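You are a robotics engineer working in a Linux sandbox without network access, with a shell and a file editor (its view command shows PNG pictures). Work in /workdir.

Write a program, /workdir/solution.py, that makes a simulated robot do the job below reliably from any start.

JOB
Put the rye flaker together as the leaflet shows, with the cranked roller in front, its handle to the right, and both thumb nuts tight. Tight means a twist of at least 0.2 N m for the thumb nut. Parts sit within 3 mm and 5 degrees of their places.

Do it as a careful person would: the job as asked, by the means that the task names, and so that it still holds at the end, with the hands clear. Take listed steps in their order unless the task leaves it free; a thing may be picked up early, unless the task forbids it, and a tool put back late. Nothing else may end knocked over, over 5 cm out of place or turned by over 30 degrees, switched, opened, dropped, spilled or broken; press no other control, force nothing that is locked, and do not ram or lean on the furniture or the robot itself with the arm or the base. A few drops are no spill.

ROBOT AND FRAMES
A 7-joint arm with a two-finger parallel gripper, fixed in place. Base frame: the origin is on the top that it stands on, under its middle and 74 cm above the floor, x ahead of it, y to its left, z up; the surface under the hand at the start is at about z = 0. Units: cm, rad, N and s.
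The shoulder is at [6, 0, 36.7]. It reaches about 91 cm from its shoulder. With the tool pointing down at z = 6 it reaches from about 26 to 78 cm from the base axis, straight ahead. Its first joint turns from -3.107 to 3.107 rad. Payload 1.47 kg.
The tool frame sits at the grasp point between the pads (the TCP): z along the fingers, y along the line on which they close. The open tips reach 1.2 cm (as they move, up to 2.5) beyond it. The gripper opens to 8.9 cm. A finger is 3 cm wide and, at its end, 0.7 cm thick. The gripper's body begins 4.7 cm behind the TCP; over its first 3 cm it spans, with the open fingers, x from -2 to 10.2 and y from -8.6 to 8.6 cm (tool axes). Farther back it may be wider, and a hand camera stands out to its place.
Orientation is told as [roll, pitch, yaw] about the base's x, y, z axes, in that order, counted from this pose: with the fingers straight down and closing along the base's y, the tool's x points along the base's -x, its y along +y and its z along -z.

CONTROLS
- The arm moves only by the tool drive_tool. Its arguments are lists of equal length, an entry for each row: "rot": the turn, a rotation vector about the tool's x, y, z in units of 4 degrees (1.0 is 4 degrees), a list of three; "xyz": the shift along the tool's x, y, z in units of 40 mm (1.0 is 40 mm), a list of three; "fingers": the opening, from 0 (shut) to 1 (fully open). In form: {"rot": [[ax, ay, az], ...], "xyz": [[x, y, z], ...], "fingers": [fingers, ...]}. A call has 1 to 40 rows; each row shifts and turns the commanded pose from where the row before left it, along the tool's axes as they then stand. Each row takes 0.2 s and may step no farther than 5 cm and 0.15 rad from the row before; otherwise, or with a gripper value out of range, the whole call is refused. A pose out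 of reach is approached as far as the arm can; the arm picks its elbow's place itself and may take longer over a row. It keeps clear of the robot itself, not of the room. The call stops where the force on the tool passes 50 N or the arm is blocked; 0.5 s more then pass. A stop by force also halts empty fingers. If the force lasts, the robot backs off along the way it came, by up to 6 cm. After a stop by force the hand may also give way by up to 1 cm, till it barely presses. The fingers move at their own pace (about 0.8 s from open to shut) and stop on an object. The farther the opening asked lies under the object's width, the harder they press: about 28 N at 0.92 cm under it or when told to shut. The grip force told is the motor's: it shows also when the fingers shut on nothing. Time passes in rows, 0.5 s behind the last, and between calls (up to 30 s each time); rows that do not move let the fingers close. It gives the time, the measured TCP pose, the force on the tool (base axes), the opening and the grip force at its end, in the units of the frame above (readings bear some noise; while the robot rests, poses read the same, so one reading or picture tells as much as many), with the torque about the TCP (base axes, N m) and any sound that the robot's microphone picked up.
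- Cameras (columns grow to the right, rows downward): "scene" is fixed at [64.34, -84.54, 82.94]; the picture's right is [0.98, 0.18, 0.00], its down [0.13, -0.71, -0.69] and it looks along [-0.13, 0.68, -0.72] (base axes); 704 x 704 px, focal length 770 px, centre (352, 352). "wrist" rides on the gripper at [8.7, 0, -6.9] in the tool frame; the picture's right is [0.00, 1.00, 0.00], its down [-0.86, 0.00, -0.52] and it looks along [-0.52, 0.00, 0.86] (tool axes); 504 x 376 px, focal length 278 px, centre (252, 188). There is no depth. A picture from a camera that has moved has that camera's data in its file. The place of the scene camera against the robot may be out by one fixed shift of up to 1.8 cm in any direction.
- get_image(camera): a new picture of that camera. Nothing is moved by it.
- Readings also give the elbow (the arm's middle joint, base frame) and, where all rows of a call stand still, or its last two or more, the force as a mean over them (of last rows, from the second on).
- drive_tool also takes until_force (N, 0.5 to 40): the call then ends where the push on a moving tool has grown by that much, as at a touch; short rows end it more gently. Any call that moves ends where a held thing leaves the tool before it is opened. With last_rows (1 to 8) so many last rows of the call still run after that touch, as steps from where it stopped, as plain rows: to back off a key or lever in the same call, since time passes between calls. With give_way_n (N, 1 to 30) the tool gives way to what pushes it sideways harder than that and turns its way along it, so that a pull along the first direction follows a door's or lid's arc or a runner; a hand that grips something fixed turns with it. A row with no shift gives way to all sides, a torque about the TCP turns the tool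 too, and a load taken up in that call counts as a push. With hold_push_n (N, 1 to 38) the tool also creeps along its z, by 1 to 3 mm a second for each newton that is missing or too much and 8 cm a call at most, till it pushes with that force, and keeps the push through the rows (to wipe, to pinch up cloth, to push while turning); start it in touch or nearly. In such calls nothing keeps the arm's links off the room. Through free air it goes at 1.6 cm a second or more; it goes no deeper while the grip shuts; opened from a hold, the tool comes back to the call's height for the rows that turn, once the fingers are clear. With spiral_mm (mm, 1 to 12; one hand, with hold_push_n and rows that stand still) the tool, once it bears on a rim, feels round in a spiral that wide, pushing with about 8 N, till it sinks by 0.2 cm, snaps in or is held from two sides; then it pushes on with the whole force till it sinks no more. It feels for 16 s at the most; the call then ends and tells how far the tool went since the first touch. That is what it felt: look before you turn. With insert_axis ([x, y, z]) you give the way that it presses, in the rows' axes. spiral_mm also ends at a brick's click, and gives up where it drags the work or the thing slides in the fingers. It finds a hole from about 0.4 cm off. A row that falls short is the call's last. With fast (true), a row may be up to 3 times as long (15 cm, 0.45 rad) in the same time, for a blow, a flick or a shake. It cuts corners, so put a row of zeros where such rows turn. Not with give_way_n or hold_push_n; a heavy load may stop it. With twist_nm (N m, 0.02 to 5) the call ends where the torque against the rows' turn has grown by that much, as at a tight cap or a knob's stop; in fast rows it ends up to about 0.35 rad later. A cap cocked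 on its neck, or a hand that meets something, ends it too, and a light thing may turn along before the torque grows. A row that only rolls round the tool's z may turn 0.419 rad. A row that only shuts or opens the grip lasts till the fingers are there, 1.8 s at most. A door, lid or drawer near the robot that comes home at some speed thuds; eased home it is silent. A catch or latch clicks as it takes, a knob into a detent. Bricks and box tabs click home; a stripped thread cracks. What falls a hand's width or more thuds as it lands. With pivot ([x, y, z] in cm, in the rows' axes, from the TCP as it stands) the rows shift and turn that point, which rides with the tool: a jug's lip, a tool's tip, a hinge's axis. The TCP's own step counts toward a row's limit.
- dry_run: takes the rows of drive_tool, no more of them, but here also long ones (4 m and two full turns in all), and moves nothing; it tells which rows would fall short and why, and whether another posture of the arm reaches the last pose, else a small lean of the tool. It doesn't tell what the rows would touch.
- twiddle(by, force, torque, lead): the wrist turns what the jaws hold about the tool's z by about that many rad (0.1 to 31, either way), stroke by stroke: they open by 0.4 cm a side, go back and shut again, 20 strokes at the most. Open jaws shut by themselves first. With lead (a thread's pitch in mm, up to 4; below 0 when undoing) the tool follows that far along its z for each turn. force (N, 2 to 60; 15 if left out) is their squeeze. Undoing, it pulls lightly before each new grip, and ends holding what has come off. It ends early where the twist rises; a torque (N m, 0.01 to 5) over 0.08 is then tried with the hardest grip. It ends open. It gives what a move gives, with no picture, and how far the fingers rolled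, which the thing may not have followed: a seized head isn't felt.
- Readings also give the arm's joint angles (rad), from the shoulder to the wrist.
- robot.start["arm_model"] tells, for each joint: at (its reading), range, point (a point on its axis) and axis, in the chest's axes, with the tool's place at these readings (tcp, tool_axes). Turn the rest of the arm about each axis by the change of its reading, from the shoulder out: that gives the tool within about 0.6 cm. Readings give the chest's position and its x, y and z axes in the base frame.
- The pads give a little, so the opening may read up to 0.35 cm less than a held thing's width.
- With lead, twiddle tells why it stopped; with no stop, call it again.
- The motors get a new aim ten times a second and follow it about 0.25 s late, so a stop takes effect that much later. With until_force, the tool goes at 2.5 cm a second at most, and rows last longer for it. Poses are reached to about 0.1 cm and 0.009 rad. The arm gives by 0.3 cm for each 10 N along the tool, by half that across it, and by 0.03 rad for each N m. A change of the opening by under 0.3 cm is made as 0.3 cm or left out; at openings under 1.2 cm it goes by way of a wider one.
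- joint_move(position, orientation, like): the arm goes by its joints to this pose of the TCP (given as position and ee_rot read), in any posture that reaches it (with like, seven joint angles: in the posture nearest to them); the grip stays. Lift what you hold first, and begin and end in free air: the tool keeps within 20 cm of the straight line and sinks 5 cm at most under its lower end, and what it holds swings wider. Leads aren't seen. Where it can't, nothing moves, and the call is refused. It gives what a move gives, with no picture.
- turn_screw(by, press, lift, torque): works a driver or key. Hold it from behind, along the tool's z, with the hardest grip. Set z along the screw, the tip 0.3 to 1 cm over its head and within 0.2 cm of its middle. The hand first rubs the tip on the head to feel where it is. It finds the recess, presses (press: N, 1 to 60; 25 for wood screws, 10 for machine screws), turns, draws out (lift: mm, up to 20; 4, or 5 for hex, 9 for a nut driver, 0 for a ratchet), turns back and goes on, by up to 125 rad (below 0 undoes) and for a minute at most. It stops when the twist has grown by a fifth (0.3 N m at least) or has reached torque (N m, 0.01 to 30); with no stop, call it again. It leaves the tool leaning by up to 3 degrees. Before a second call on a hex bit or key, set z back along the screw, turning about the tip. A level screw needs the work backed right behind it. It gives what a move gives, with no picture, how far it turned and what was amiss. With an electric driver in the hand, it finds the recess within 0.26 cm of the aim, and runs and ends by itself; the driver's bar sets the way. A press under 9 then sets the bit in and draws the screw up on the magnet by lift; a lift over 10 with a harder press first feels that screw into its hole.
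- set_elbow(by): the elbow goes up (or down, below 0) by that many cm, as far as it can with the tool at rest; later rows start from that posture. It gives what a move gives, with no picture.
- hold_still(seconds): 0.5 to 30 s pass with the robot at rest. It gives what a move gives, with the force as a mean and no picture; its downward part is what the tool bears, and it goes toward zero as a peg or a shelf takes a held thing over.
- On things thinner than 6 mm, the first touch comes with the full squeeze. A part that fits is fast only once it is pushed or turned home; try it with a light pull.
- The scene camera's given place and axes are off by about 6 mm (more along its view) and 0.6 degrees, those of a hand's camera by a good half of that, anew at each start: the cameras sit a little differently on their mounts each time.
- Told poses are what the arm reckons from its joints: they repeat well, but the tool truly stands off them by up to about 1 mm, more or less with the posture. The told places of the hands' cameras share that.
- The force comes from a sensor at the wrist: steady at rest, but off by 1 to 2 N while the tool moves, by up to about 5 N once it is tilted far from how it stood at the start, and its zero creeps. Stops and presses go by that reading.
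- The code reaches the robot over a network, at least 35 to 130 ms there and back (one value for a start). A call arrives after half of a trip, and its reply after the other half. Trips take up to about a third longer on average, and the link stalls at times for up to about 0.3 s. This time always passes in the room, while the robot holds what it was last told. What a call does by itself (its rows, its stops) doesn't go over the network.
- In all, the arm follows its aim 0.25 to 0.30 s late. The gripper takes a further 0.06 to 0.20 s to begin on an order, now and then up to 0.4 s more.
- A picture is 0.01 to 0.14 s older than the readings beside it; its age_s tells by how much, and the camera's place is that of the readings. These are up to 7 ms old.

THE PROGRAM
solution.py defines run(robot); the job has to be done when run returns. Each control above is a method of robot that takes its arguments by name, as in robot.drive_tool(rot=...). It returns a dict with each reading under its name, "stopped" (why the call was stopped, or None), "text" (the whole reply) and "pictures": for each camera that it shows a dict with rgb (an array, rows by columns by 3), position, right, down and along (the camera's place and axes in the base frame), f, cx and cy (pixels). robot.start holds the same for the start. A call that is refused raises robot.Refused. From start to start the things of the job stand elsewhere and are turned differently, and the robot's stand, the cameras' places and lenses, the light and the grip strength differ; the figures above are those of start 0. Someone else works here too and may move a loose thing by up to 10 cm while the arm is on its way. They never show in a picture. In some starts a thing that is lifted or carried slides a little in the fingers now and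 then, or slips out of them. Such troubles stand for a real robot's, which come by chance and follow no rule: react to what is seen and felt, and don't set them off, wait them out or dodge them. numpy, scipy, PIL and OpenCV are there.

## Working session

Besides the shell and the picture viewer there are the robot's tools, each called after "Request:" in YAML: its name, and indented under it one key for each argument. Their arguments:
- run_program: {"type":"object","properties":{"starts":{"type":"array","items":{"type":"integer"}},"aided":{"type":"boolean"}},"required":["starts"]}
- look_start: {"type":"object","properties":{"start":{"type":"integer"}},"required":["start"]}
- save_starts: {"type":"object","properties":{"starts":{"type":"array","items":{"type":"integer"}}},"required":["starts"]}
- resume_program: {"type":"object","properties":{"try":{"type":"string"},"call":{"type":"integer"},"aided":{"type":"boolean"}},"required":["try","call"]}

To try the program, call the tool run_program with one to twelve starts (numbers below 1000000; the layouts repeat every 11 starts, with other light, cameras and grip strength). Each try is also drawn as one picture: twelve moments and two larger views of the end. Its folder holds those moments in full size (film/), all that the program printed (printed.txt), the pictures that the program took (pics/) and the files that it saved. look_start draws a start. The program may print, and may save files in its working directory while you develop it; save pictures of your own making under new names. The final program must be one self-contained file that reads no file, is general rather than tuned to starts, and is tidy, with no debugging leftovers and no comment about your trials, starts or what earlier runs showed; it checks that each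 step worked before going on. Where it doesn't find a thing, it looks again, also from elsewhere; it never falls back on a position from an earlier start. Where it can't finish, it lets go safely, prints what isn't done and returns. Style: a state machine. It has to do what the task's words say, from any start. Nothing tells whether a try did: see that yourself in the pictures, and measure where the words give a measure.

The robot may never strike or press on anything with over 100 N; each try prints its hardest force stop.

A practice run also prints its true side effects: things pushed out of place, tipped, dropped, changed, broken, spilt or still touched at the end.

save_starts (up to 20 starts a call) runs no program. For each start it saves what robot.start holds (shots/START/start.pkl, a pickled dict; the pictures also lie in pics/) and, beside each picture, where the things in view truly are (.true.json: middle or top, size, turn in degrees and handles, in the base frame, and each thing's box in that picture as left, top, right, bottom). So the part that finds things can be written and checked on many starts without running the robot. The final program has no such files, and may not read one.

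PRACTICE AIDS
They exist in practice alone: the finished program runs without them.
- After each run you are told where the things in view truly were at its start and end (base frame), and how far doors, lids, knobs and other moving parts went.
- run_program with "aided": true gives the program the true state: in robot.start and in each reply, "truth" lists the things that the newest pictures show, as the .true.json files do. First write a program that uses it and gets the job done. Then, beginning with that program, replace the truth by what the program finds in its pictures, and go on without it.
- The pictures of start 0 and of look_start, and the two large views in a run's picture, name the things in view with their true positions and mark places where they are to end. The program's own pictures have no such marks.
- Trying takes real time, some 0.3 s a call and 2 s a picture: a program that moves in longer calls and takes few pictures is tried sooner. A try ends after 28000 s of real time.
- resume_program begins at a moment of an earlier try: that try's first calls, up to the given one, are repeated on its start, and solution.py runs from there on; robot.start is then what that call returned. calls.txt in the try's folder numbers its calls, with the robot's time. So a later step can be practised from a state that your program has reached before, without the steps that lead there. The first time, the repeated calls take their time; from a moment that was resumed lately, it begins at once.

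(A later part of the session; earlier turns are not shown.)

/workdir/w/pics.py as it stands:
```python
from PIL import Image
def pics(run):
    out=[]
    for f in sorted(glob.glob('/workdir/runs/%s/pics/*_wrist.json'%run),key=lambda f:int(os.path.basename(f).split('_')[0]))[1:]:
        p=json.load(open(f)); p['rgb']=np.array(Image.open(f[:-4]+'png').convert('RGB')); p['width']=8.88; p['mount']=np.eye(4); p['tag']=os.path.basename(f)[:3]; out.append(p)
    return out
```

Request:
run_program:
  starts: [141,142,143,144,145,146,147,148,149,150,151]

```text
start 141: the program ran to its end; ended at 1064 s after 575 calls; force stops 0; side effects: none; picture: runs/064_start141/film.png
truly, at the start (base frame, cm): flaker frame middle [37.6, -21.7, 6.9], turned -51.0 degrees; enamel catcher middle [38.2, 18.5, 1.7], turned -133.0 degrees; bronze bearing middle [29.1, -7.9, 1.5], turned 27.0 degrees; black keeper middle [22.3, 10.6, 1.3], turned 50.0 degrees; green panel middle [48.0, 4.9, 3.3], turned -22.0 degrees; bronze bearing middle [51.6, 22.8, 1.5], turned 13.0 degrees; black keeper middle [41.9, -4.5, 1.3], turned -155.0 degrees; green panel middle [50.1, 10.0, 3.3], turned -22.0 degrees; cranked roller middle [73.1, -21.3, 5.4], turned -57.0 degrees; plain roller middle [77.9, -14.6, 7.8], turned -57.0 degrees; top plate middle [56.5, -43.1, 1.1], turned 132.0 degrees; copper hopper middle [73.1, -47.3, 3.6], turned -15.0 degrees; thumb nut middle [61.7, -33.6, 0.8], turned 161.0 degrees; thumb nut middle [50.0, -26.7, 0.8], turned -28.0 degrees; panel holder middle [49.0, 7.5, 1.1], turned -22.0 degrees; roller rest middle [74.6, -16.7, 4.0], turned -57.0 degrees
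truly, at the end (base frame, cm): flaker frame middle [37.5, -21.7, 6.9], turned -51.0 degrees; enamel catcher middle [38.5, -21.0, 3.1], turned -51.0 degrees; bronze bearing middle [42.1, -23.7, 7.5], turned -51.0 degrees; black keeper middle [42.1, -23.7, 10.3], turned -51.0 degrees; green panel middle [35.5, -23.5, 8.8], turned -51.0 degrees; cranked roller middle [39.6, -24.0, 6.1], turned -51.0 degrees; plain roller middle [40.9, -19.1, 8.5], turned 129.0 degrees; top plate middle [39.3, -20.3, 12.7], turned -51.0 degrees; copper hopper middle [39.3, -20.3, 16.0], turned 129.0 degrees; thumb nut middle [32.5, -20.0, 13.2], turned 141.0 degrees; thumb nut middle [46.1, -20.5, 13.2], turned 166.0 degrees
trouble: the nut has left the fingers
the flaker is together

start 142: the program ran to its end; ended at 949 s after 494 calls; force stops 0; side effects: none; picture: runs/064_start142/film.png
truly, at the start (base frame, cm): flaker frame middle [44.6, 5.8, 6.9], turned -118.0 degrees; enamel catcher middle [77.0, 31.1, 1.7], turned 106.0 degrees; bronze bearing middle [65.3, 32.1, 1.5], turned 138.0 degrees; black keeper middle [53.6, 28.5, 1.3], turned -59.0 degrees; green panel middle [55.0, 18.9, 3.3], turned -133.0 degrees; bronze bearing middle [45.6, 30.4, 1.5], turned 84.0 degrees; black keeper middle [37.9, 41.9, 1.3], turned -6.0 degrees; green panel middle [59.1, 15.1, 3.3], turned -133.0 degrees; cranked roller middle [20.0, -6.4, 5.4], turned -158.0 degrees; plain roller middle [25.6, -12.4, 7.8], turned -158.0 degrees; top plate middle [32.2, 24.2, 1.1], turned 171.0 degrees; copper hopper middle [12.6, -28.3, 3.6], turned 121.0 degrees; thumb nut middle [26.9, 10.3, 0.8], turned -169.0 degrees; thumb nut middle [34.1, -2.8, 0.8], turned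 -95.0 degrees
truly, at the end (base frame, cm): flaker frame middle [44.6, 5.8, 6.9], turned -118.0 degrees; enamel catcher middle [45.7, 5.3, 3.1], turned -118.0 degrees; bronze bearing middle [44.5, 0.9, 7.5], turned -118.0 degrees; green panel middle [42.2, 7.1, 8.8], turned -118.0 degrees; bronze bearing middle [48.7, 8.6, 7.5], turned -118.0 degrees; black keeper middle [48.7, 8.6, 10.3], turned 62.0 degrees; cranked roller middle [43.4, 3.2, 6.1], turned -118.0 degrees; plain roller middle [48.4, 3.8, 8.5], turned 62.0 degrees; top plate middle [46.7, 4.7, 12.7], turned -118.0 degrees; copper hopper middle [46.6, 4.7, 16.0], turned -118.0 degrees; thumb nut middle [49.0, -1.6, 13.2], turned 53.0 degrees; thumb nut middle [44.2, 11.1, 13.2], turned 128.0 degrees; leaflet middle [60.7, -11.2, 13.3], turned -135.0 degrees; roller rest middle [24.2, -8.8, 4.0], turned -158.0 degrees; panel holder middle [57.0, 17.1, 1.1], turned -132.0 degrees
the flaker is together

start 143: the program ran to its end; ended at 1068 s after 554 calls; force stops 0; side effects: none; picture: runs/064_start143/film.png
truly, at the start (base frame, cm): flaker frame middle [47.2, -15.1, 6.9], turned -49.0 degrees; enamel catcher middle [20.9, -5.9, 1.7], turned -131.0 degrees; bronze bearing middle [38.3, -6.5, 1.5], turned 151.0 degrees; black keeper middle [36.5, 22.7, 1.3], turned -60.0 degrees; green panel middle [43.8, 0.8, 3.3], turned -43.0 degrees; bronze bearing middle [55.8, 4.8, 1.5], turned 35.0 degrees; black keeper middle [46.9, 12.9, 1.3], turned -124.0 degrees; green panel middle [47.6, 4.9, 3.3], turned -43.0 degrees; cranked roller middle [70.9, -22.4, 5.4], turned -43.0 degrees; plain roller middle [74.0, -14.8, 7.8], turned -43.0 degrees; top plate middle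 [61.9, -38.9, 1.1], turned 44.0 degrees; copper hopper middle [76.5, -44.4, 3.6], turned -41.0 degrees; thumb nut middle [50.2, -29.2, 0.8], turned -90.0 degrees; thumb nut middle [60.1, -24.7, 0.8], turned -52.0 degrees; roller rest middle [71.3, -17.6, 4.0], turned -43.0 degrees; panel holder middle [45.7, 2.9, 1.1], turned -43.0 degrees
truly, at the end (base frame, cm): flaker frame middle [47.2, -15.1, 6.9], turned -49.0 degrees; enamel catcher middle [48.1, -14.2, 3.1], turned -49.0 degrees; bronze bearing middle [51.9, -16.9, 7.5], turned -49.0 degrees; green panel middle [45.1, -16.8, 8.8], turned 131.0 degrees; cranked roller middle [49.4, -17.2, 6.1], turned -48.0 degrees; plain roller middle [50.5, -12.2, 8.5], turned 132.0 degrees; top plate middle [48.9, -13.6, 12.7], turned -49.0 degrees; copper hopper middle [48.9, -13.6, 16.0], turned 131.0 degrees; thumb nut middle [42.1, -13.6, 13.2], turned -173.0 degrees; thumb nut middle [55.7, -13.6, 13.2], turned -129.0 degrees; panel holder middle [45.7, 2.8, 1.1], turned -43.0 degrees; roller rest middle [71.3, -17.6, 4.0], turned -43.0 degrees; leaflet middle [71.3, 7.7, 13.3], turned -45.0 degrees
trouble: the keeper does not sit in its seat
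trouble: the keeper has left the fingers
the flaker is together

start 144: the program ran to its end; ended at 1092 s after 603 calls; force stops 0; side effects: none; picture: runs/064_start144/film.png
truly, at the start (base frame, cm): flaker frame middle [46.4, -15.0, 6.9], turned 87.0 degrees; enamel catcher middle [81.6, -23.9, 1.7], turned 49.0 degrees; bronze bearing middle [64.4, -5.8, 1.5], turned -8.0 degrees; black keeper middle [52.9, -37.6, 1.3], turned -85.0 degrees; green panel middle [59.4, -25.5, 3.3], turned -180.0 degrees; bronze bearing middle [74.1, -7.5, 1.5], turned 2.0 degrees; black keeper middle [49.6, -1.4, 1.3], turned 121.0 degrees; green panel middle [59.5, -31.0, 3.3], turned -180.0 degrees; cranked roller middle [19.8, -27.6, 5.4], turned 173.0 degrees; plain roller middle [21.8, -35.6, 7.8], turned 173.0 degrees; top plate middle [23.7, -5.8, 1.1], turned -55.0 degrees; copper hopper middle [1.8, -25.0, 3.6], turned -24.0 degrees; thumb nut middle [40.6, -31.0, 0.8], turned 97.0 degrees; thumb nut middle [31.0, -17.6, 0.8], turned -21.0 degrees; roller rest middle [22.3, -31.8, 4.0], turned 173.0 degrees; leaflet middle [42.1, -51.2, 13.3], turned 180.0 degrees
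truly, at the end (base frame, cm): flaker frame middle [46.4, -15.0, 6.9], turned 87.0 degrees; enamel catcher middle [45.2, -14.9, 3.1], turned 87.0 degrees; black keeper middle [44.4, -10.5, 10.3], turned -93.0 degrees; green panel middle [49.1, -15.2, 8.8], turned -93.0 degrees; bronze bearing middle [44.4, -10.5, 7.5], turned 87.0 degrees; cranked roller middle [46.4, -12.0, 6.1], turned 87.0 degrees; plain roller middle [42.1, -14.7, 8.5], turned 87.0 degrees; top plate middle [44.1, -14.8, 12.7], turned -93.0 degrees; copper hopper middle [44.1, -14.8, 16.0], turned -93.0 degrees; thumb nut middle [49.0, -19.6, 13.2], turned 172.0 degrees; thumb nut middle [39.3, -10.1, 13.2], turned 50.0 degrees; panel holder middle [59.5, -28.2, 1.1], turned -179.0 degrees; roller rest middle [22.3, -31.7, 4.0], turned 173.0 degrees; leaflet middle [42.1, -51.2, 13.3], turned 180.0 degrees
trouble: the plate has left the fingers
trouble: the nut has left the fingers
the flaker is together

start 145: the program ran to its end; ended at 893 s after 459 calls; force stops 0; side effects: none; picture: runs/064_start145/film.png
truly, at the start (base frame, cm): flaker frame middle [57.7, -0.8, 6.9], turned 152.0 degrees; enamel catcher middle [45.9, 11.7, 1.7], turned 145.0 degrees; bronze bearing middle [34.3, 25.3, 1.5], turned 140.0 degrees; black keeper middle [57.1, 34.6, 1.3], turned -134.0 degrees; green panel middle [68.4, 13.8, 3.3], turned -133.0 degrees; bronze bearing middle [48.2, 26.9, 1.5], turned -97.0 degrees; black keeper middle [56.7, 47.6, 1.3], turned 97.0 degrees; green panel middle [72.4, 10.1, 3.3], turned -133.0 degrees; cranked roller middle [37.9, -17.0, 5.4], turned -116.0 degrees; plain roller middle [46.1, -17.7, 7.8], turned -116.0 degrees; top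 plate middle [23.5, -1.3, 1.1], turned -20.0 degrees; copper hopper middle [24.2, -29.2, 3.6], turned -66.0 degrees; thumb nut middle [31.8, 7.7, 0.8], turned -101.0 degrees; thumb nut middle [38.2, -3.6, 0.8], turned -164.0 degrees; panel holder middle [70.4, 11.9, 1.1], turned -133.0 degrees
truly, at the end (base frame, cm): flaker frame middle [57.7, -0.8, 6.9], turned 152.0 degrees; enamel catcher middle [57.1, -1.8, 3.1], turned 152.0 degrees; bronze bearing middle [52.7, -0.7, 7.5], turned 152.0 degrees; green panel middle [59.0, 1.6, 8.8], turned 152.0 degrees; black keeper middle [52.8, -0.6, 10.3], turned 152.0 degrees; cranked roller middle [55.0, 0.5, 6.1], turned 152.0 degrees; plain roller middle [55.7, -4.6, 8.5], turned -28.0 degrees; top plate middle [56.6, -2.8, 12.7], turned -28.0 degrees; copper hopper middle [56.7, -2.7, 16.0], turned -28.0 degrees; thumb nut middle [50.3, -5.1, 13.2], turned 60.0 degrees; thumb nut middle [63.0, -0.4, 13.2], turned -23.0 degrees; panel holder middle [70.4, 11.9, 1.1], turned -132.0 degrees; leaflet middle [68.8, -17.9, 13.3], turned -135.0 degrees; roller rest middle [42.6, -16.0, 4.0], turned -116.0 degrees
the flaker is together

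start 146: the program ran to its end; ended at 1427 s after 1106 calls; force stops 0; side effects: none; picture: runs/064_start146/film.png
truly, at the start (base frame, cm): flaker frame middle [37.1, 32.2, 6.9], turned -106.0 degrees; enamel catcher middle [47.4, 64.5, 1.7], turned -14.0 degrees; bronze bearing middle [43.2, 17.4, 1.5], turned 72.0 degrees; black keeper middle [37.5, 71.9, 1.3], turned -21.0 degrees; green panel middle [24.4, 47.8, 3.3], turned -95.0 degrees; bronze bearing middle [18.6, 34.4, 1.5], turned 12.0 degrees; black keeper middle [18.8, 63.3, 1.3], turned 142.0 degrees; green panel middle [29.9, 47.2, 3.3], turned -95.0 degrees; cranked roller middle [37.9, 1.9, 5.4], turned -96.0 degrees; plain roller middle [45.8, 4.0, 7.8], turned -96.0 degrees; top plate middle [23.5, 4.8, 1.1], turned -16.0 degrees; copper hopper middle [25.0, -10.9, 3.6], turned -97.0 degrees; thumb nut middle [9.3, 31.0, 0.8], turned 142.0 degrees; thumb nut middle [28.2, 19.5, 0.8], turned 123.0 degrees; leaflet middle [60.9, 30.0, 13.3], turned -90.0 degrees; roller rest middle [42.0, 4.4, 4.0], turned -96.0 degrees
truly, at the end (base frame, cm): flaker frame middle [37.1, 32.2, 6.9], turned -106.0 degrees; green panel middle [23.6, 54.4, 3.2], turned -89.0 degrees; green panel middle [29.0, 48.3, 3.3], turned -90.0 degrees; cranked roller middle [36.4, 29.2, 6.1], turned -106.0 degrees; top plate middle [23.5, 4.8, 1.1], turned -16.0 degrees; copper hopper middle [25.0, -10.9, 3.6], turned -97.0 degrees; thumb nut middle [9.3, 31.0, 0.8], turned 142.0 degrees; thumb nut middle [28.2, 19.5, 0.8], turned 123.0 degrees; panel holder middle [26.3, 48.5, 1.1], turned -90.0 degrees; leaflet middle [60.9, 30.0, 13.3], turned -90.0 degrees
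trouble: a straight move fell short
trouble: the panel stops 3.4 cm short of its place
trouble: the panel stops 0.7 cm short of its place
trouble: the panel stops 4.4 cm short of its place
trouble: the panel stops 5.0 cm short of its place
trouble: the panel stops 3.7 cm short of its place
trouble: the panel stops 4.8 cm short of its place
trouble: the panel stops 4.5 cm short of its place
trouble: the panel stops 4.0 cm short of its place
trouble: the panel stops 4.1 cm short of its place
trouble: the panel stops 3.2 cm short of its place
trouble: the panel stops 3.8 cm short of its place
not done: panel, panel, plate, nut, nut, hopper

start 147: the program ran to its end; ended at 1105 s after 608 calls; force stops 0; side effects: none; picture: runs/064_start147/film.png
truly, at the start (base frame, cm): flaker frame middle [55.2, 2.5, 6.9], turned 49.0 degrees; enamel catcher middle [80.1, 26.3, 1.7], turned -92.0 degrees; bronze bearing middle [47.7, 30.2, 1.5], turned -154.0 degrees; black keeper middle [41.8, 25.4, 1.3], turned -161.0 degrees; green panel middle [68.9, 12.7, 3.3], turned -153.0 degrees; bronze bearing middle [58.4, 24.3, 1.5], turned 76.0 degrees; black keeper middle [73.6, 39.8, 1.3], turned -129.0 degrees; green panel middle [71.4, 7.8, 3.3], turned -153.0 degrees; cranked roller middle [39.2, -15.2, 5.4], turned -135.0 degrees; plain roller middle [46.7, -18.5, 7.8], turned -135.0 degrees; top plate middle [25.4, 10.9, 1.1], turned 124.0 degrees; copper hopper middle [20.7, -17.5, 3.6], turned -134.0 degrees; thumb nut middle [43.4, 12.1, 0.8], turned -109.0 degrees; thumb nut middle [40.4, 8.1, 0.8], turned 162.0 degrees; roller rest middle [44.0, -15.8, 4.0], turned -135.0 degrees; leaflet middle [71.1, -14.3, 13.3], turned -133.0 degrees
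truly, at the end (base frame, cm): flaker frame middle [55.2, 2.5, 6.9], turned 49.0 degrees; enamel catcher middle [54.3, 3.3, 3.1], turned 48.0 degrees; green panel middle [57.3, 0.7, 8.8], turned 49.0 degrees; bronze bearing middle [56.5, 7.3, 7.5], turned 49.0 degrees; black keeper middle [56.5, 7.3, 10.3], turned -131.0 degrees; green panel middle [49.8, 7.3, 8.8], turned 49.0 degrees; cranked roller middle [57.2, 5.0, 6.1], turned 49.0 degrees; plain roller middle [52.1, 5.4, 8.5], turned -131.0 degrees; top plate middle [53.5, 4.1, 12.7], turned 49.0 degrees; copper hopper middle [53.5, 4.1, 16.0], turned 49.0 degrees; thumb nut middle [54.4, -2.7, 13.2], turned -75.0 degrees; thumb nut middle [52.7, 10.8, 13.2], turned -157.0 degrees; leaflet middle [71.1, -14.3, 13.3], turned -133.0 degrees; panel holder middle [70.1, 10.2, 1.1], turned -153.0 degrees; roller rest middle [44.0, -15.7, 4.0], turned -135.0 degrees
trouble: the catcher is no longer before the fingers
trouble: the plate has left the fingers
trouble: the hopper has left the fingers
the flaker is together

start 148: the program ran to its end; ended at 985 s after 525 calls; force stops 0; side effects: none; picture: runs/064_start148/film.png
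truly, at the start (base frame, cm): flaker frame middle [34.9, -40.6, 6.9], turned 97.0 degrees; enamel catcher middle [65.9, -51.8, 1.7], turned 65.0 degrees; bronze bearing middle [66.7, -22.0, 1.5], turned -123.0 degrees; black keeper middle [59.9, -27.8, 1.3], turned 90.0 degrees; green panel middle [52.7, -35.9, 3.3], turned -179.0 degrees; bronze bearing middle [72.9, -31.6, 1.5], turned -6.0 degrees; black keeper middle [42.4, -9.3, 1.3], turned 65.0 degrees; green panel middle [52.9, -41.4, 3.3], turned -179.0 degrees; cranked roller middle [10.5, -37.2, 5.4], turned 179.0 degrees; plain roller middle [13.4, -44.9, 7.8], turned 179.0 degrees; top plate middle [9.7, -23.8, 1.1], turned -105.0 degrees; copper hopper middle [0.0, -46.0, 3.6], turned -81.0 degrees; thumb nut middle [29.6, -26.9, 0.8], turned -2.0 degrees; thumb nut middle [34.5, -28.7, 0.8], turned 173.0 degrees; roller rest middle [13.4, -41.0, 4.0], turned 179.0 degrees; leaflet middle [34.4, -60.2, 13.3], turned -178.0 degrees
truly, at the end (base frame, cm): flaker frame middle [34.9, -40.6, 6.9], turned 97.0 degrees; enamel catcher middle [33.7, -40.7, 3.1], turned 97.0 degrees; black keeper middle [32.1, -36.5, 10.3], turned 96.0 degrees; green panel middle [37.6, -40.2, 8.8], turned -83.0 degrees; bronze bearing middle [32.1, -36.4, 7.5], turned -83.0 degrees; cranked roller middle [34.3, -37.6, 6.1], turned 97.0 degrees; plain roller middle [30.6, -41.1, 8.5], turned -83.0 degrees; top plate middle [32.7, -40.8, 12.7], turned -83.0 degrees; copper hopper middle [32.7, -40.8, 16.0], turned -84.0 degrees; thumb nut middle [27.0, -36.9, 13.2], turned 97.0 degrees; thumb nut middle [38.2, -44.7, 13.2], turned -102.0 degrees; panel holder middle [52.8, -38.6, 1.1], turned -178.0 degrees; leaflet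 middle [34.4, -60.2, 13.3], turned -178.0 degrees; roller rest middle [13.4, -41.0, 4.0], turned 180.0 degrees
the flaker is together

start 149: the program ran to its end; ended at 1008 s after 509 calls; force stops 0; side effects: none; picture: runs/064_start149/film.png
truly, at the start (base frame, cm): flaker frame middle [38.0, -32.8, 6.9], turned -175.0 degrees; enamel catcher middle [70.1, -37.6, 1.7], turned 58.0 degrees; bronze bearing middle [33.1, -16.2, 1.5], turned -1.0 degrees; black keeper middle [32.0, -7.0, 1.3], turned 139.0 degrees; green panel middle [52.5, -32.6, 3.3], turned 180.0 degrees; bronze bearing middle [72.4, -25.7, 1.5], turned -123.0 degrees; black keeper middle [33.2, -47.5, 1.3], turned 114.0 degrees; green panel middle [52.5, -38.1, 3.3], turned 180.0 degrees; cranked roller middle [10.2, -35.6, 5.4], turned -170.0 degrees; plain roller middle [14.5, -42.7, 7.8], turned -170.0 degrees; top plate middle [14.1, -19.4, 1.1], turned 33.0 degrees; copper hopper middle [-3.8, -35.6, 3.6], turned -178.0 degrees; thumb nut middle [28.1, -19.0, 0.8], turned 79.0 degrees; thumb nut middle [24.8, -31.6, 0.8], turned -77.0 degrees; panel holder middle [52.5, -35.3, 1.1], turned 180.0 degrees; leaflet middle [38.7, -61.1, 13.3], turned -180.0 degrees
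truly, at the end (base frame, cm): flaker frame middle [38.0, -32.8, 6.9], turned -175.0 degrees; enamel catcher middle [38.0, -34.1, 3.1], turned -175.0 degrees; bronze bearing middle [42.5, -34.7, 7.5], turned -175.0 degrees; black keeper middle [33.8, -35.5, 10.3], turned -175.0 degrees; green panel middle [37.7, -30.1, 8.8], turned 5.0 degrees; bronze bearing middle [33.8, -35.5, 7.5], turned 5.0 degrees; black keeper middle [42.5, -34.7, 10.3], turned -175.0 degrees; cranked roller middle [35.0, -33.4, 6.1], turned -175.0 degrees; plain roller middle [38.3, -37.2, 8.5], turned 6.0 degrees; top plate middle [38.2, -35.0, 12.7], turned -175.0 degrees; copper hopper middle [38.2, -35.0, 16.0], turned 5.0 degrees; thumb nut middle [34.2, -40.6, 13.2], turned -110.0 degrees; thumb nut middle [42.2, -29.6, 13.2], turned 85.0 degrees; panel holder middle [52.4, -35.4, 1.1], turned -179.0 degrees; roller rest middle [13.8, -38.8, 4.0], turned -170.0 degrees; leaflet middle [38.7, -61.1, 13.3], turned -180.0 degrees
trouble: the keeper does not sit in its seat
the flaker is together

start 150: the program ran to its end; ended at 1026 s after 550 calls; force stops 0; side effects: none; picture: runs/064_start150/film.png
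truly, at the start (base frame, cm): flaker frame middle [54.7, -29.4, 6.9], turned 178.0 degrees; enamel catcher middle [76.0, -28.8, 1.7], turned 100.0 degrees; bronze bearing middle [38.6, -35.6, 1.5], turned -168.0 degrees; black keeper middle [46.8, -44.7, 1.3], turned -65.0 degrees; green panel middle [70.9, -36.3, 3.3], turned 176.0 degrees; bronze bearing middle [67.4, -16.7, 1.5], turned -99.0 degrees; black keeper middle [76.4, -10.5, 1.3], turned -117.0 degrees; green panel middle [70.6, -41.7, 3.3], turned 176.0 degrees; cranked roller middle [23.6, -37.5, 5.4], turned -180.0 degrees; plain roller middle [26.7, -45.1, 7.8], turned -180.0 degrees; top plate middle [25.6, -25.7, 1.1], turned -74.0 degrees; copper hopper middle [5.7, -41.8, 3.6], turned -66.0 degrees; thumb nut middle [45.8, -15.9, 0.8], turned 180.0 degrees; thumb nut middle [44.4, -30.3, 0.8], turned -50.0 degrees; roller rest middle [26.6, -41.3, 4.0], turned -180.0 degrees; leaflet middle [50.3, -59.5, 13.3], turned 179.0 degrees
truly, at the end (base frame, cm): flaker frame middle [54.7, -29.4, 6.9], turned 178.0 degrees; enamel catcher middle [54.6, -30.6, 3.1], turned 178.0 degrees; bronze bearing middle [50.2, -31.6, 7.5], turned 178.0 degrees; black keeper middle [59.0, -31.8, 10.3], turned -2.0 degrees; green panel middle [54.8, -26.7, 8.8], turned 178.0 degrees; bronze bearing middle [59.0, -31.8, 7.5], turned -2.0 degrees; black keeper middle [50.2, -31.6, 10.3], turned -2.0 degrees; cranked roller middle [51.7, -29.6, 6.1], turned 178.0 degrees; plain roller middle [54.6, -33.7, 8.5], turned -2.0 degrees; top plate middle [54.6, -31.7, 12.7], turned -2.0 degrees; copper hopper middle [54.6, -31.7, 16.0], turned -2.0 degrees; thumb nut middle [59.2, -26.7, 13.2], turned 6.0 degrees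; thumb nut middle [49.9, -36.6, 13.2], turned 120.0 degrees; panel holder middle [70.7, -39.0, 1.1], turned 176.0 degrees; roller rest middle [26.6, -41.2, 4.0], turned -180.0 degrees; leaflet middle [50.3, -59.5, 13.3], turned 179.0 degrees
trouble: the bearing has left the fingers
trouble: the keeper has left the fingers
the flaker is together

start 151: the program ran to its end; ended at 1003 s after 497 calls; force stops 0; side effects: none; picture: runs/064_start151/film.png
truly, at the start (base frame, cm): flaker frame middle [42.3, -33.3, 6.9], turned -165.0 degrees; enamel catcher middle [75.0, -45.5, 1.7], turned 161.0 degrees; bronze bearing middle [50.7, -12.0, 1.5], turned -128.0 degrees; black keeper middle [67.0, -30.2, 1.3], turned 125.0 degrees; green panel middle [60.4, -37.7, 3.3], turned -169.0 degrees; bronze bearing middle [61.6, -22.8, 1.5], turned -59.0 degrees; black keeper middle [56.0, -1.6, 1.3], turned 78.0 degrees; green panel middle [61.4, -43.1, 3.3], turned -169.0 degrees; cranked roller middle [15.2, -36.7, 5.4], turned -164.0 degrees; plain roller middle [20.2, -43.3, 7.8], turned -164.0 degrees; top plate middle [16.4, -17.3, 1.1], turned -108.0 degrees; copper hopper middle [-2.3, -36.4, 3.6], turned -50.0 degrees; thumb nut middle [24.5, -28.5, 0.8], turned 173.0 degrees; thumb nut middle [30.0, -37.9, 0.8], turned -158.0 degrees
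truly, at the end (base frame, cm): flaker frame middle [42.3, -33.3, 6.9], turned -165.0 degrees; enamel catcher middle [42.5, -34.5, 3.1], turned -165.0 degrees; black keeper middle [38.6, -36.6, 10.3], turned -166.0 degrees; green panel middle [41.5, -30.7, 8.8], turned -165.0 degrees; bronze bearing middle [38.6, -36.7, 7.5], turned 15.0 degrees; cranked roller middle [39.3, -34.4, 6.1], turned -165.0 degrees; plain roller middle [43.4, -37.5, 8.5], turned 14.0 degrees; top plate middle [42.8, -35.5, 12.7], turned 15.0 degrees; copper hopper middle [42.9, -35.5, 16.0], turned 14.0 degrees; thumb nut middle [39.8, -41.6, 13.2], turned 0.0 degrees; thumb nut middle [45.9, -29.4, 13.2], turned 17.0 degrees; roller rest middle [19.1, -39.4, 4.0], turned -164.0 degrees; leaflet middle [37.6, -59.3, 13.3], turned 178.0 degrees; panel holder middle [60.9, -40.4, 1.1], turned -169.0 degrees
trouble: the bearing is no longer before the fingers
the flaker is together
```

```bash
cd /workdir && ls runs/064_start146 && cat runs/064_start146/printed.txt && cat runs/064_start146/calls.txt | head -150
```

```text
calls.txt
film
film.png
pics
printed.txt
solution.py
trouble: a straight move fell short
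trouble: the panel stops 3.4 cm short of its place
trouble: the panel stops 0.7 cm short of its place
trouble: the panel stops 4.4 cm short of its place
trouble: the panel stops 5.0 cm short of its place
trouble: the panel stops 3.7 cm short of its place
trouble: the panel stops 4.8 cm short of its place
trouble: the panel stops 4.5 cm short of its place
trouble: the panel stops 4.0 cm short of its place
trouble: the panel stops 4.1 cm short of its place
trouble: the panel stops 3.2 cm short of its place
trouble: the panel stops 3.8 cm short of its place
not done: panel, panel, plate, nut, nut, hopper
1 1.5 s drive_tool
2 2.3 s drive_tool
3 6.0 s joint_move
4 6.9 s set_elbow
5 7.7 s drive_tool
6 9.0 s joint_move
7 9.1 s get_image
8 10.0 s drive_tool
9 12.3 s joint_move
10 12.6 s get_image
11 14.2 s drive_tool
12 16.6 s joint_move
13 16.7 s get_image
14 18.4 s drive_tool
15 19.3 s drive_tool
16 21.2 s joint_move
17 21.3 s get_image
18 22.1 s drive_tool
19 24.7 s joint_move
20 24.8 s get_image
21 26.5 s drive_tool
22 27.9 s joint_move
23 28.1 s get_image
24 28.9 s drive_tool
25 31.0 s joint_move
26 31.3 s get_image
27 32.9 s drive_tool
28 35.5 s joint_move
29 35.6 s get_image
30 36.5 s drive_tool
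31 39.1 s joint_move
32 39.2 s get_image
33 40.1 s drive_tool
34 43.7 s joint_move
35 43.8 s get_image
36 44.7 s drive_tool
37 55.8 s drive_tool
38 62.1 s joint_move
39 62.2 s get_image
40 63.0 s drive_tool
41 65.7 s joint_move
42 65.8 s get_image
43 66.7 s drive_tool
44 69.3 s joint_move
45 69.4 s get_image
46 70.2 s drive_tool
47 72.9 s joint_move
48 73.0 s get_image
49 87.9 s drive_tool
50 92.6 s joint_move
51 92.7 s get_image
52 93.5 s drive_tool
53 96.6 s joint_move
54 96.7 s get_image
55 102.7 s drive_tool
56 106.1 s joint_move
57 106.3 s get_image
58 107.2 s drive_tool
59 111.0 s joint_move
60 111.1 s get_image
61 123.2 s drive_tool
62 125.6 s joint_move
63 125.7 s get_image
64 126.6 s drive_tool
65 128.6 s joint_move
66 128.7 s get_image
67 130.4 s drive_tool
68 131.7 s joint_move
69 131.8 s get_image
70 132.6 s drive_tool
71 134.3 s joint_move
72 136.1 s joint_move
73 136.2 s get_image
74 137.0 s drive_tool
75 138.7 s joint_move
76 138.9 s get_image
77 139.7 s drive_tool
78 142.1 s joint_move
79 142.2 s get_image
80 143.8 s drive_tool
81 145.5 s joint_move
82 145.7 s get_image
83 146.5 s drive_tool
84 148.2 s joint_move
85 148.4 s get_image
86 151.6 s drive_tool
87 154.4 s joint_move
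88 157.0 s joint_move
89 157.2 s get_image
90 158.1 s drive_tool
91 161.1 s joint_move
92 161.2 s get_image
93 192.5 s drive_tool
94 194.4 s joint_move
95 195.4 s drive_tool
96 195.6 s get_image
97 196.7 s drive_tool
98 197.9 s drive_tool
99 198.1 s get_image
100 200.7 s drive_tool
101 201.9 s drive_tool
102 202.9 s drive_tool
103 203.1 s get_image
104 204.5 s drive_tool
105 207.8 s drive_tool
106 209.8 s joint_move
107 211.8 s joint_move
108 213.0 s drive_tool
109 214.3 s drive_tool
110 214.4 s get_image
111 218.3 s drive_tool
112 218.4 s get_image
113 220.4 s drive_tool
114 222.5 s drive_tool
115 223.3 s drive_tool
116 227.6 s drive_tool
117 228.6 s drive_tool
118 229.4 s drive_tool
119 231.4 s drive_tool
120 233.1 s drive_tool
121 234.5 s drive_tool
122 235.9 s joint_move
123 236.1 s get_image
124 239.7 s drive_tool
125 243.7 s drive_tool
126 246.1 s drive_tool
127 246.2 s get_image
128 247.9 s drive_tool
129 249.0 s drive_tool
130 251.3 s joint_move
131 253.4 s drive_tool
132 253.5 s get_image
133 254.4 s drive_tool
134 255.9 s drive_tool
135 256.0 s get_image
136 258.3 s drive_tool
137 259.5 s drive_tool
138 260.6 s drive_tool
139 260.7 s get_image
140 262.0 s drive_tool
141 264.0 s drive_tool
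142 267.9 s joint_move
143 269.1 s drive_tool
144 270.4 s drive_tool
145 270.5 s get_image
146 272.6 s drive_tool
147 272.7 s get_image
148 274.4 s drive_tool
149 275.9 s drive_tool
150 277.1 s drive_tool
```

```bash
cd /workdir && cat w/t97.py && cat w/t73.py && wc -l src/*.py && cmp solution.py w/clean64.py && echo same
```

```text
import numpy as np
D={130:"F 37.5 -21.7 -51;c 38.5 -20.9 3.1 -51;b 42.1 -23.7 7.5 -51;k 42.1 -23.7 10.3 -50;g 35.4 -23.4 8.8 129;C 39.6 -24.0 6.1 -51;r 40.8 -19.0 8.5 -51;p 39.3 -20.2 12.7 -51;h 39.3 -20.2 16 130;n 46.1 -20.5 13.2 0;n 32.5 -20.0 13.2 0",
131:"F 44.6 5.8 -118;c 45.7 5.3 3.1 -118;b 44.6 0.9 7.5 62;g 42.2 7.2 8.8 62;b 48.7 8.7 7.5 -118;k 48.7 8.7 10.3 62;C 43.4 3.1 6.1 -118;r 48.4 3.8 8.5 62;p 46.6 4.8 12.7 -118;h 46.6 4.8 16 -118;n 49 -1.6 13.2 0;n 44.2 11.2 13.2 0",
132:"F 47.2 -15.1 -49;c 48.1 -14.2 3.1 -49;b 51.8 -16.9 7.5 -49;k 51.8 -16.9 10.3 131;g 45.2 -16.9 8.8 -49;C 49.4 -17.3 6.1 -49;r 50.4 -12.3 8.5 131;p 48.9 -13.6 12.7 -48;h 48.9 -13.6 16 131;n 42.1 -13.6 13.2 0;n 55.7 -13.6 13.2 0",
133:"F 46.4 -15 87;c 45.2 -14.9 3.1 87;k 44.4 -10.5 10.3 -93;g 49.1 -15.2 8.8 -93;b 44.4 -10.5 7.5 -93;C 46.4 -11.9 6.1 87;r 42.1 -14.8 8.5 87;p 44.1 -14.8 12.7 -94;h 44.1 -14.9 16 -94;n 48.9 -19.7 13.2 0;n 39.3 -10.1 13.2 0",
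134:"F 57.7 -0.8 152;c 57.1 -1.8 3.1 151;b 52.8 -0.6 7.5 152;g 58.9 1.7 8.8 -28;k 52.8 -0.6 10.3 152;C 54.9 0.6 6.1 152;r 55.6 -4.5 8.5 151;p 56.6 -2.7 12.7 -29;h 56.6 -2.8 16 -28;n 50.2 -5.1 13.2 0;n 63 -0.4 13.2 0",
135:"F 37.1 32.2 -106;c 38.3 31.8 3.1 -106;b 40.5 35.8 7.5 -106;k 38.1 27.3 10.3 74;b 38.1 27.3 7.5 -106;k 40.5 35.7 10.3 -106;g 34.5 33 8.8 -106;C 36.5 29.2 6.1 -105;r 41.2 30.9 8.5 74;p 39.3 31.5 12.7 74;h 39.3 31.5 16 74;n 35.7 37.3 13.2 0;n 42.9 25.8 13.2 0",
136:"F 55.3 2.5 49;c 54.3 3.3 3.1 49;g 57.3 0.7 8.8 -131;b 56.5 7.3 7.5 49;k 56.5 7.3 10.3 -132;g 49.9 7.4 8.8 49;C 57 4.9 6.1 49;r 52.1 5.5 8.5 49;p 53.5 4 12.7 49;h 53.6 4.1 16 -131;n 54.4 -2.7 13.2 0;n 52.7 10.8 13.2 0",
137:"F 34.9 -40.6 97;c 33.7 -40.6 3.1 97;k 32.1 -36.5 10.3 96;g 37.6 -40.3 8.8 97;b 32.2 -36.4 7.5 -83;C 34.3 -37.5 6.1 97;r 30.7 -41.1 8.5 -83;p 32.7 -40.9 12.7 -84;h 32.7 -40.8 16 -84;n 27 -36.9 13.2 0;n 38.2 -44.7 13.2 0",
138:"F 38 -32.8 -175;c 38 -34.1 3.1 -175;b 42.6 -34.7 7.5 -175;k 33.8 -35.5 10.3 -175;b 33.8 -35.5 7.5 5;k 42.5 -34.7 10.3 -174;g 37.7 -30.1 8.8 5;C 35 -33.4 6.1 -175;r 38.4 -37.1 8.5 5;p 38.1 -35.1 12.7 -175;h 38.1 -35.1 16 5;n 34.2 -40.6 13.2 0;n 42.2 -29.6 13.2 0",
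139:"F 54.7 -29.4 178;c 54.6 -30.6 3.1 178;b 50.2 -31.6 7.5 -2;k 59 -31.8 10.3 -2;g 54.7 -26.7 8.8 178;b 59 -31.8 7.5 -2;k 50.2 -31.6 10.3 -1;C 51.6 -29.6 6.1 178;r 54.5 -33.8 8.5 178;p 54.6 -31.7 12.7 -2;h 54.6 -31.7 16 -1;n 59.2 -26.7 13.2 0;n 49.9 -36.6 13.2 0",
140:"F 42.3 -33.3 -165;c 42.6 -34.5 3.1 -165;b 47.1 -34.4 7.5 15;k 38.6 -36.6 10.3 -165;g 41.6 -30.6 8.8 15;b 38.6 -36.6 7.5 15;k 47.1 -34.4 10.3 -165;C 39.3 -34.3 6.1 -165;r 43.3 -37.5 8.5 -165;p 42.9 -35.5 12.7 15;h 42.9 -35.5 16 15;n 39.8 -41.6 13.2 0;n 45.9 -29.4 13.2 0"}
S={'c':[(0,-1,3.0)],'b':[(4.4,0,7.5),(-4.4,0,7.5)],'k':[(4.4,0,10.25),(-4.4,0,10.25)],'g':[(0,5,8.8),(0,-5,8.8)],'C':[(2.95,-2.05,6.15)],'r':[(0,2.05,8.5)],'p':[(0,0,12.7)],'h':[(0,0,16)],'n':[(4.5,5.1,13.2),(-4.5,-5.1,13.2)]}
for s,t in D.items():
    it=[x.split() for x in t.split(';')]; x,y,a=map(float,it[0][1:]); c,n=np.cos(np.radians(a)),np.sin(np.radians(a)); R=np.array([[c,-n,0],[n,c,0],[0,0,1]]); o=np.array([x,y,0])+R@(0,2.25,0); out=[]
    for k,*v in it[1:]:
        v=np.array(v,float); d=min(np.linalg.norm(R.T@(v[:3]-o)-q) for q in S[k]); per=360 if k in 'cC' else 180
        out.append((d,k,0 if k=='n' else abs((v[3]-a+per/2)%per-per/2)))
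    print(s,'worst %.2f cm (%s)'%max(out)[:2],'catcher %.2f'%out[0][0],'worst turn',max(o[2] for o in out))
exec(open('/workdir/w/L.py').read()); exec(open('/workdir/w/pics.py').read())
run,a,b=sys.argv[1],float(sys.argv[2]),float(sys.argv[3])
calls=[l.split() for l in open('/workdir/runs/%s/calls.txt'%run)]
times=[(int(c[0]),float(c[1])) for c in calls if c[3]=='get_image']
P=pics(run); ims=[]
for p,(n,t) in zip(P,times):
    if a<=t<=b:
        v=View(p); T=v.told@inverse(HAND_CAMERA)
        print(p['tag'],'call',n,t,T[:3,3],'tilt %d'%np.degrees(np.arccos(min(1,-T[2,2]))))
        im=cv2.resize(p['rgb'][...,::-1],None,fx=.66,fy=.66); cv2.putText(im,'%s %ds'%(p['tag'],t),(5,20),0,.6,(0,255,255),2); ims.append(im)
while len(ims)%4: ims.append(ims[0]*0)
cv2.imwrite(sys.argv[4],np.vstack([np.hstack(ims[i:i+4]) for i in range(0,len(ims),4)]))
    21 src/a_head.py
   196 src/b_geom.py
   284 src/c_parts.py
   498 src/d_vision.py
   215 src/e_arm.py
   138 src/f_world.py
   484 src/g_plan.py
   194 src/h_hand.py
   270 src/i_eyes.py
   392 src/j_job.py
  2692 total
same
```

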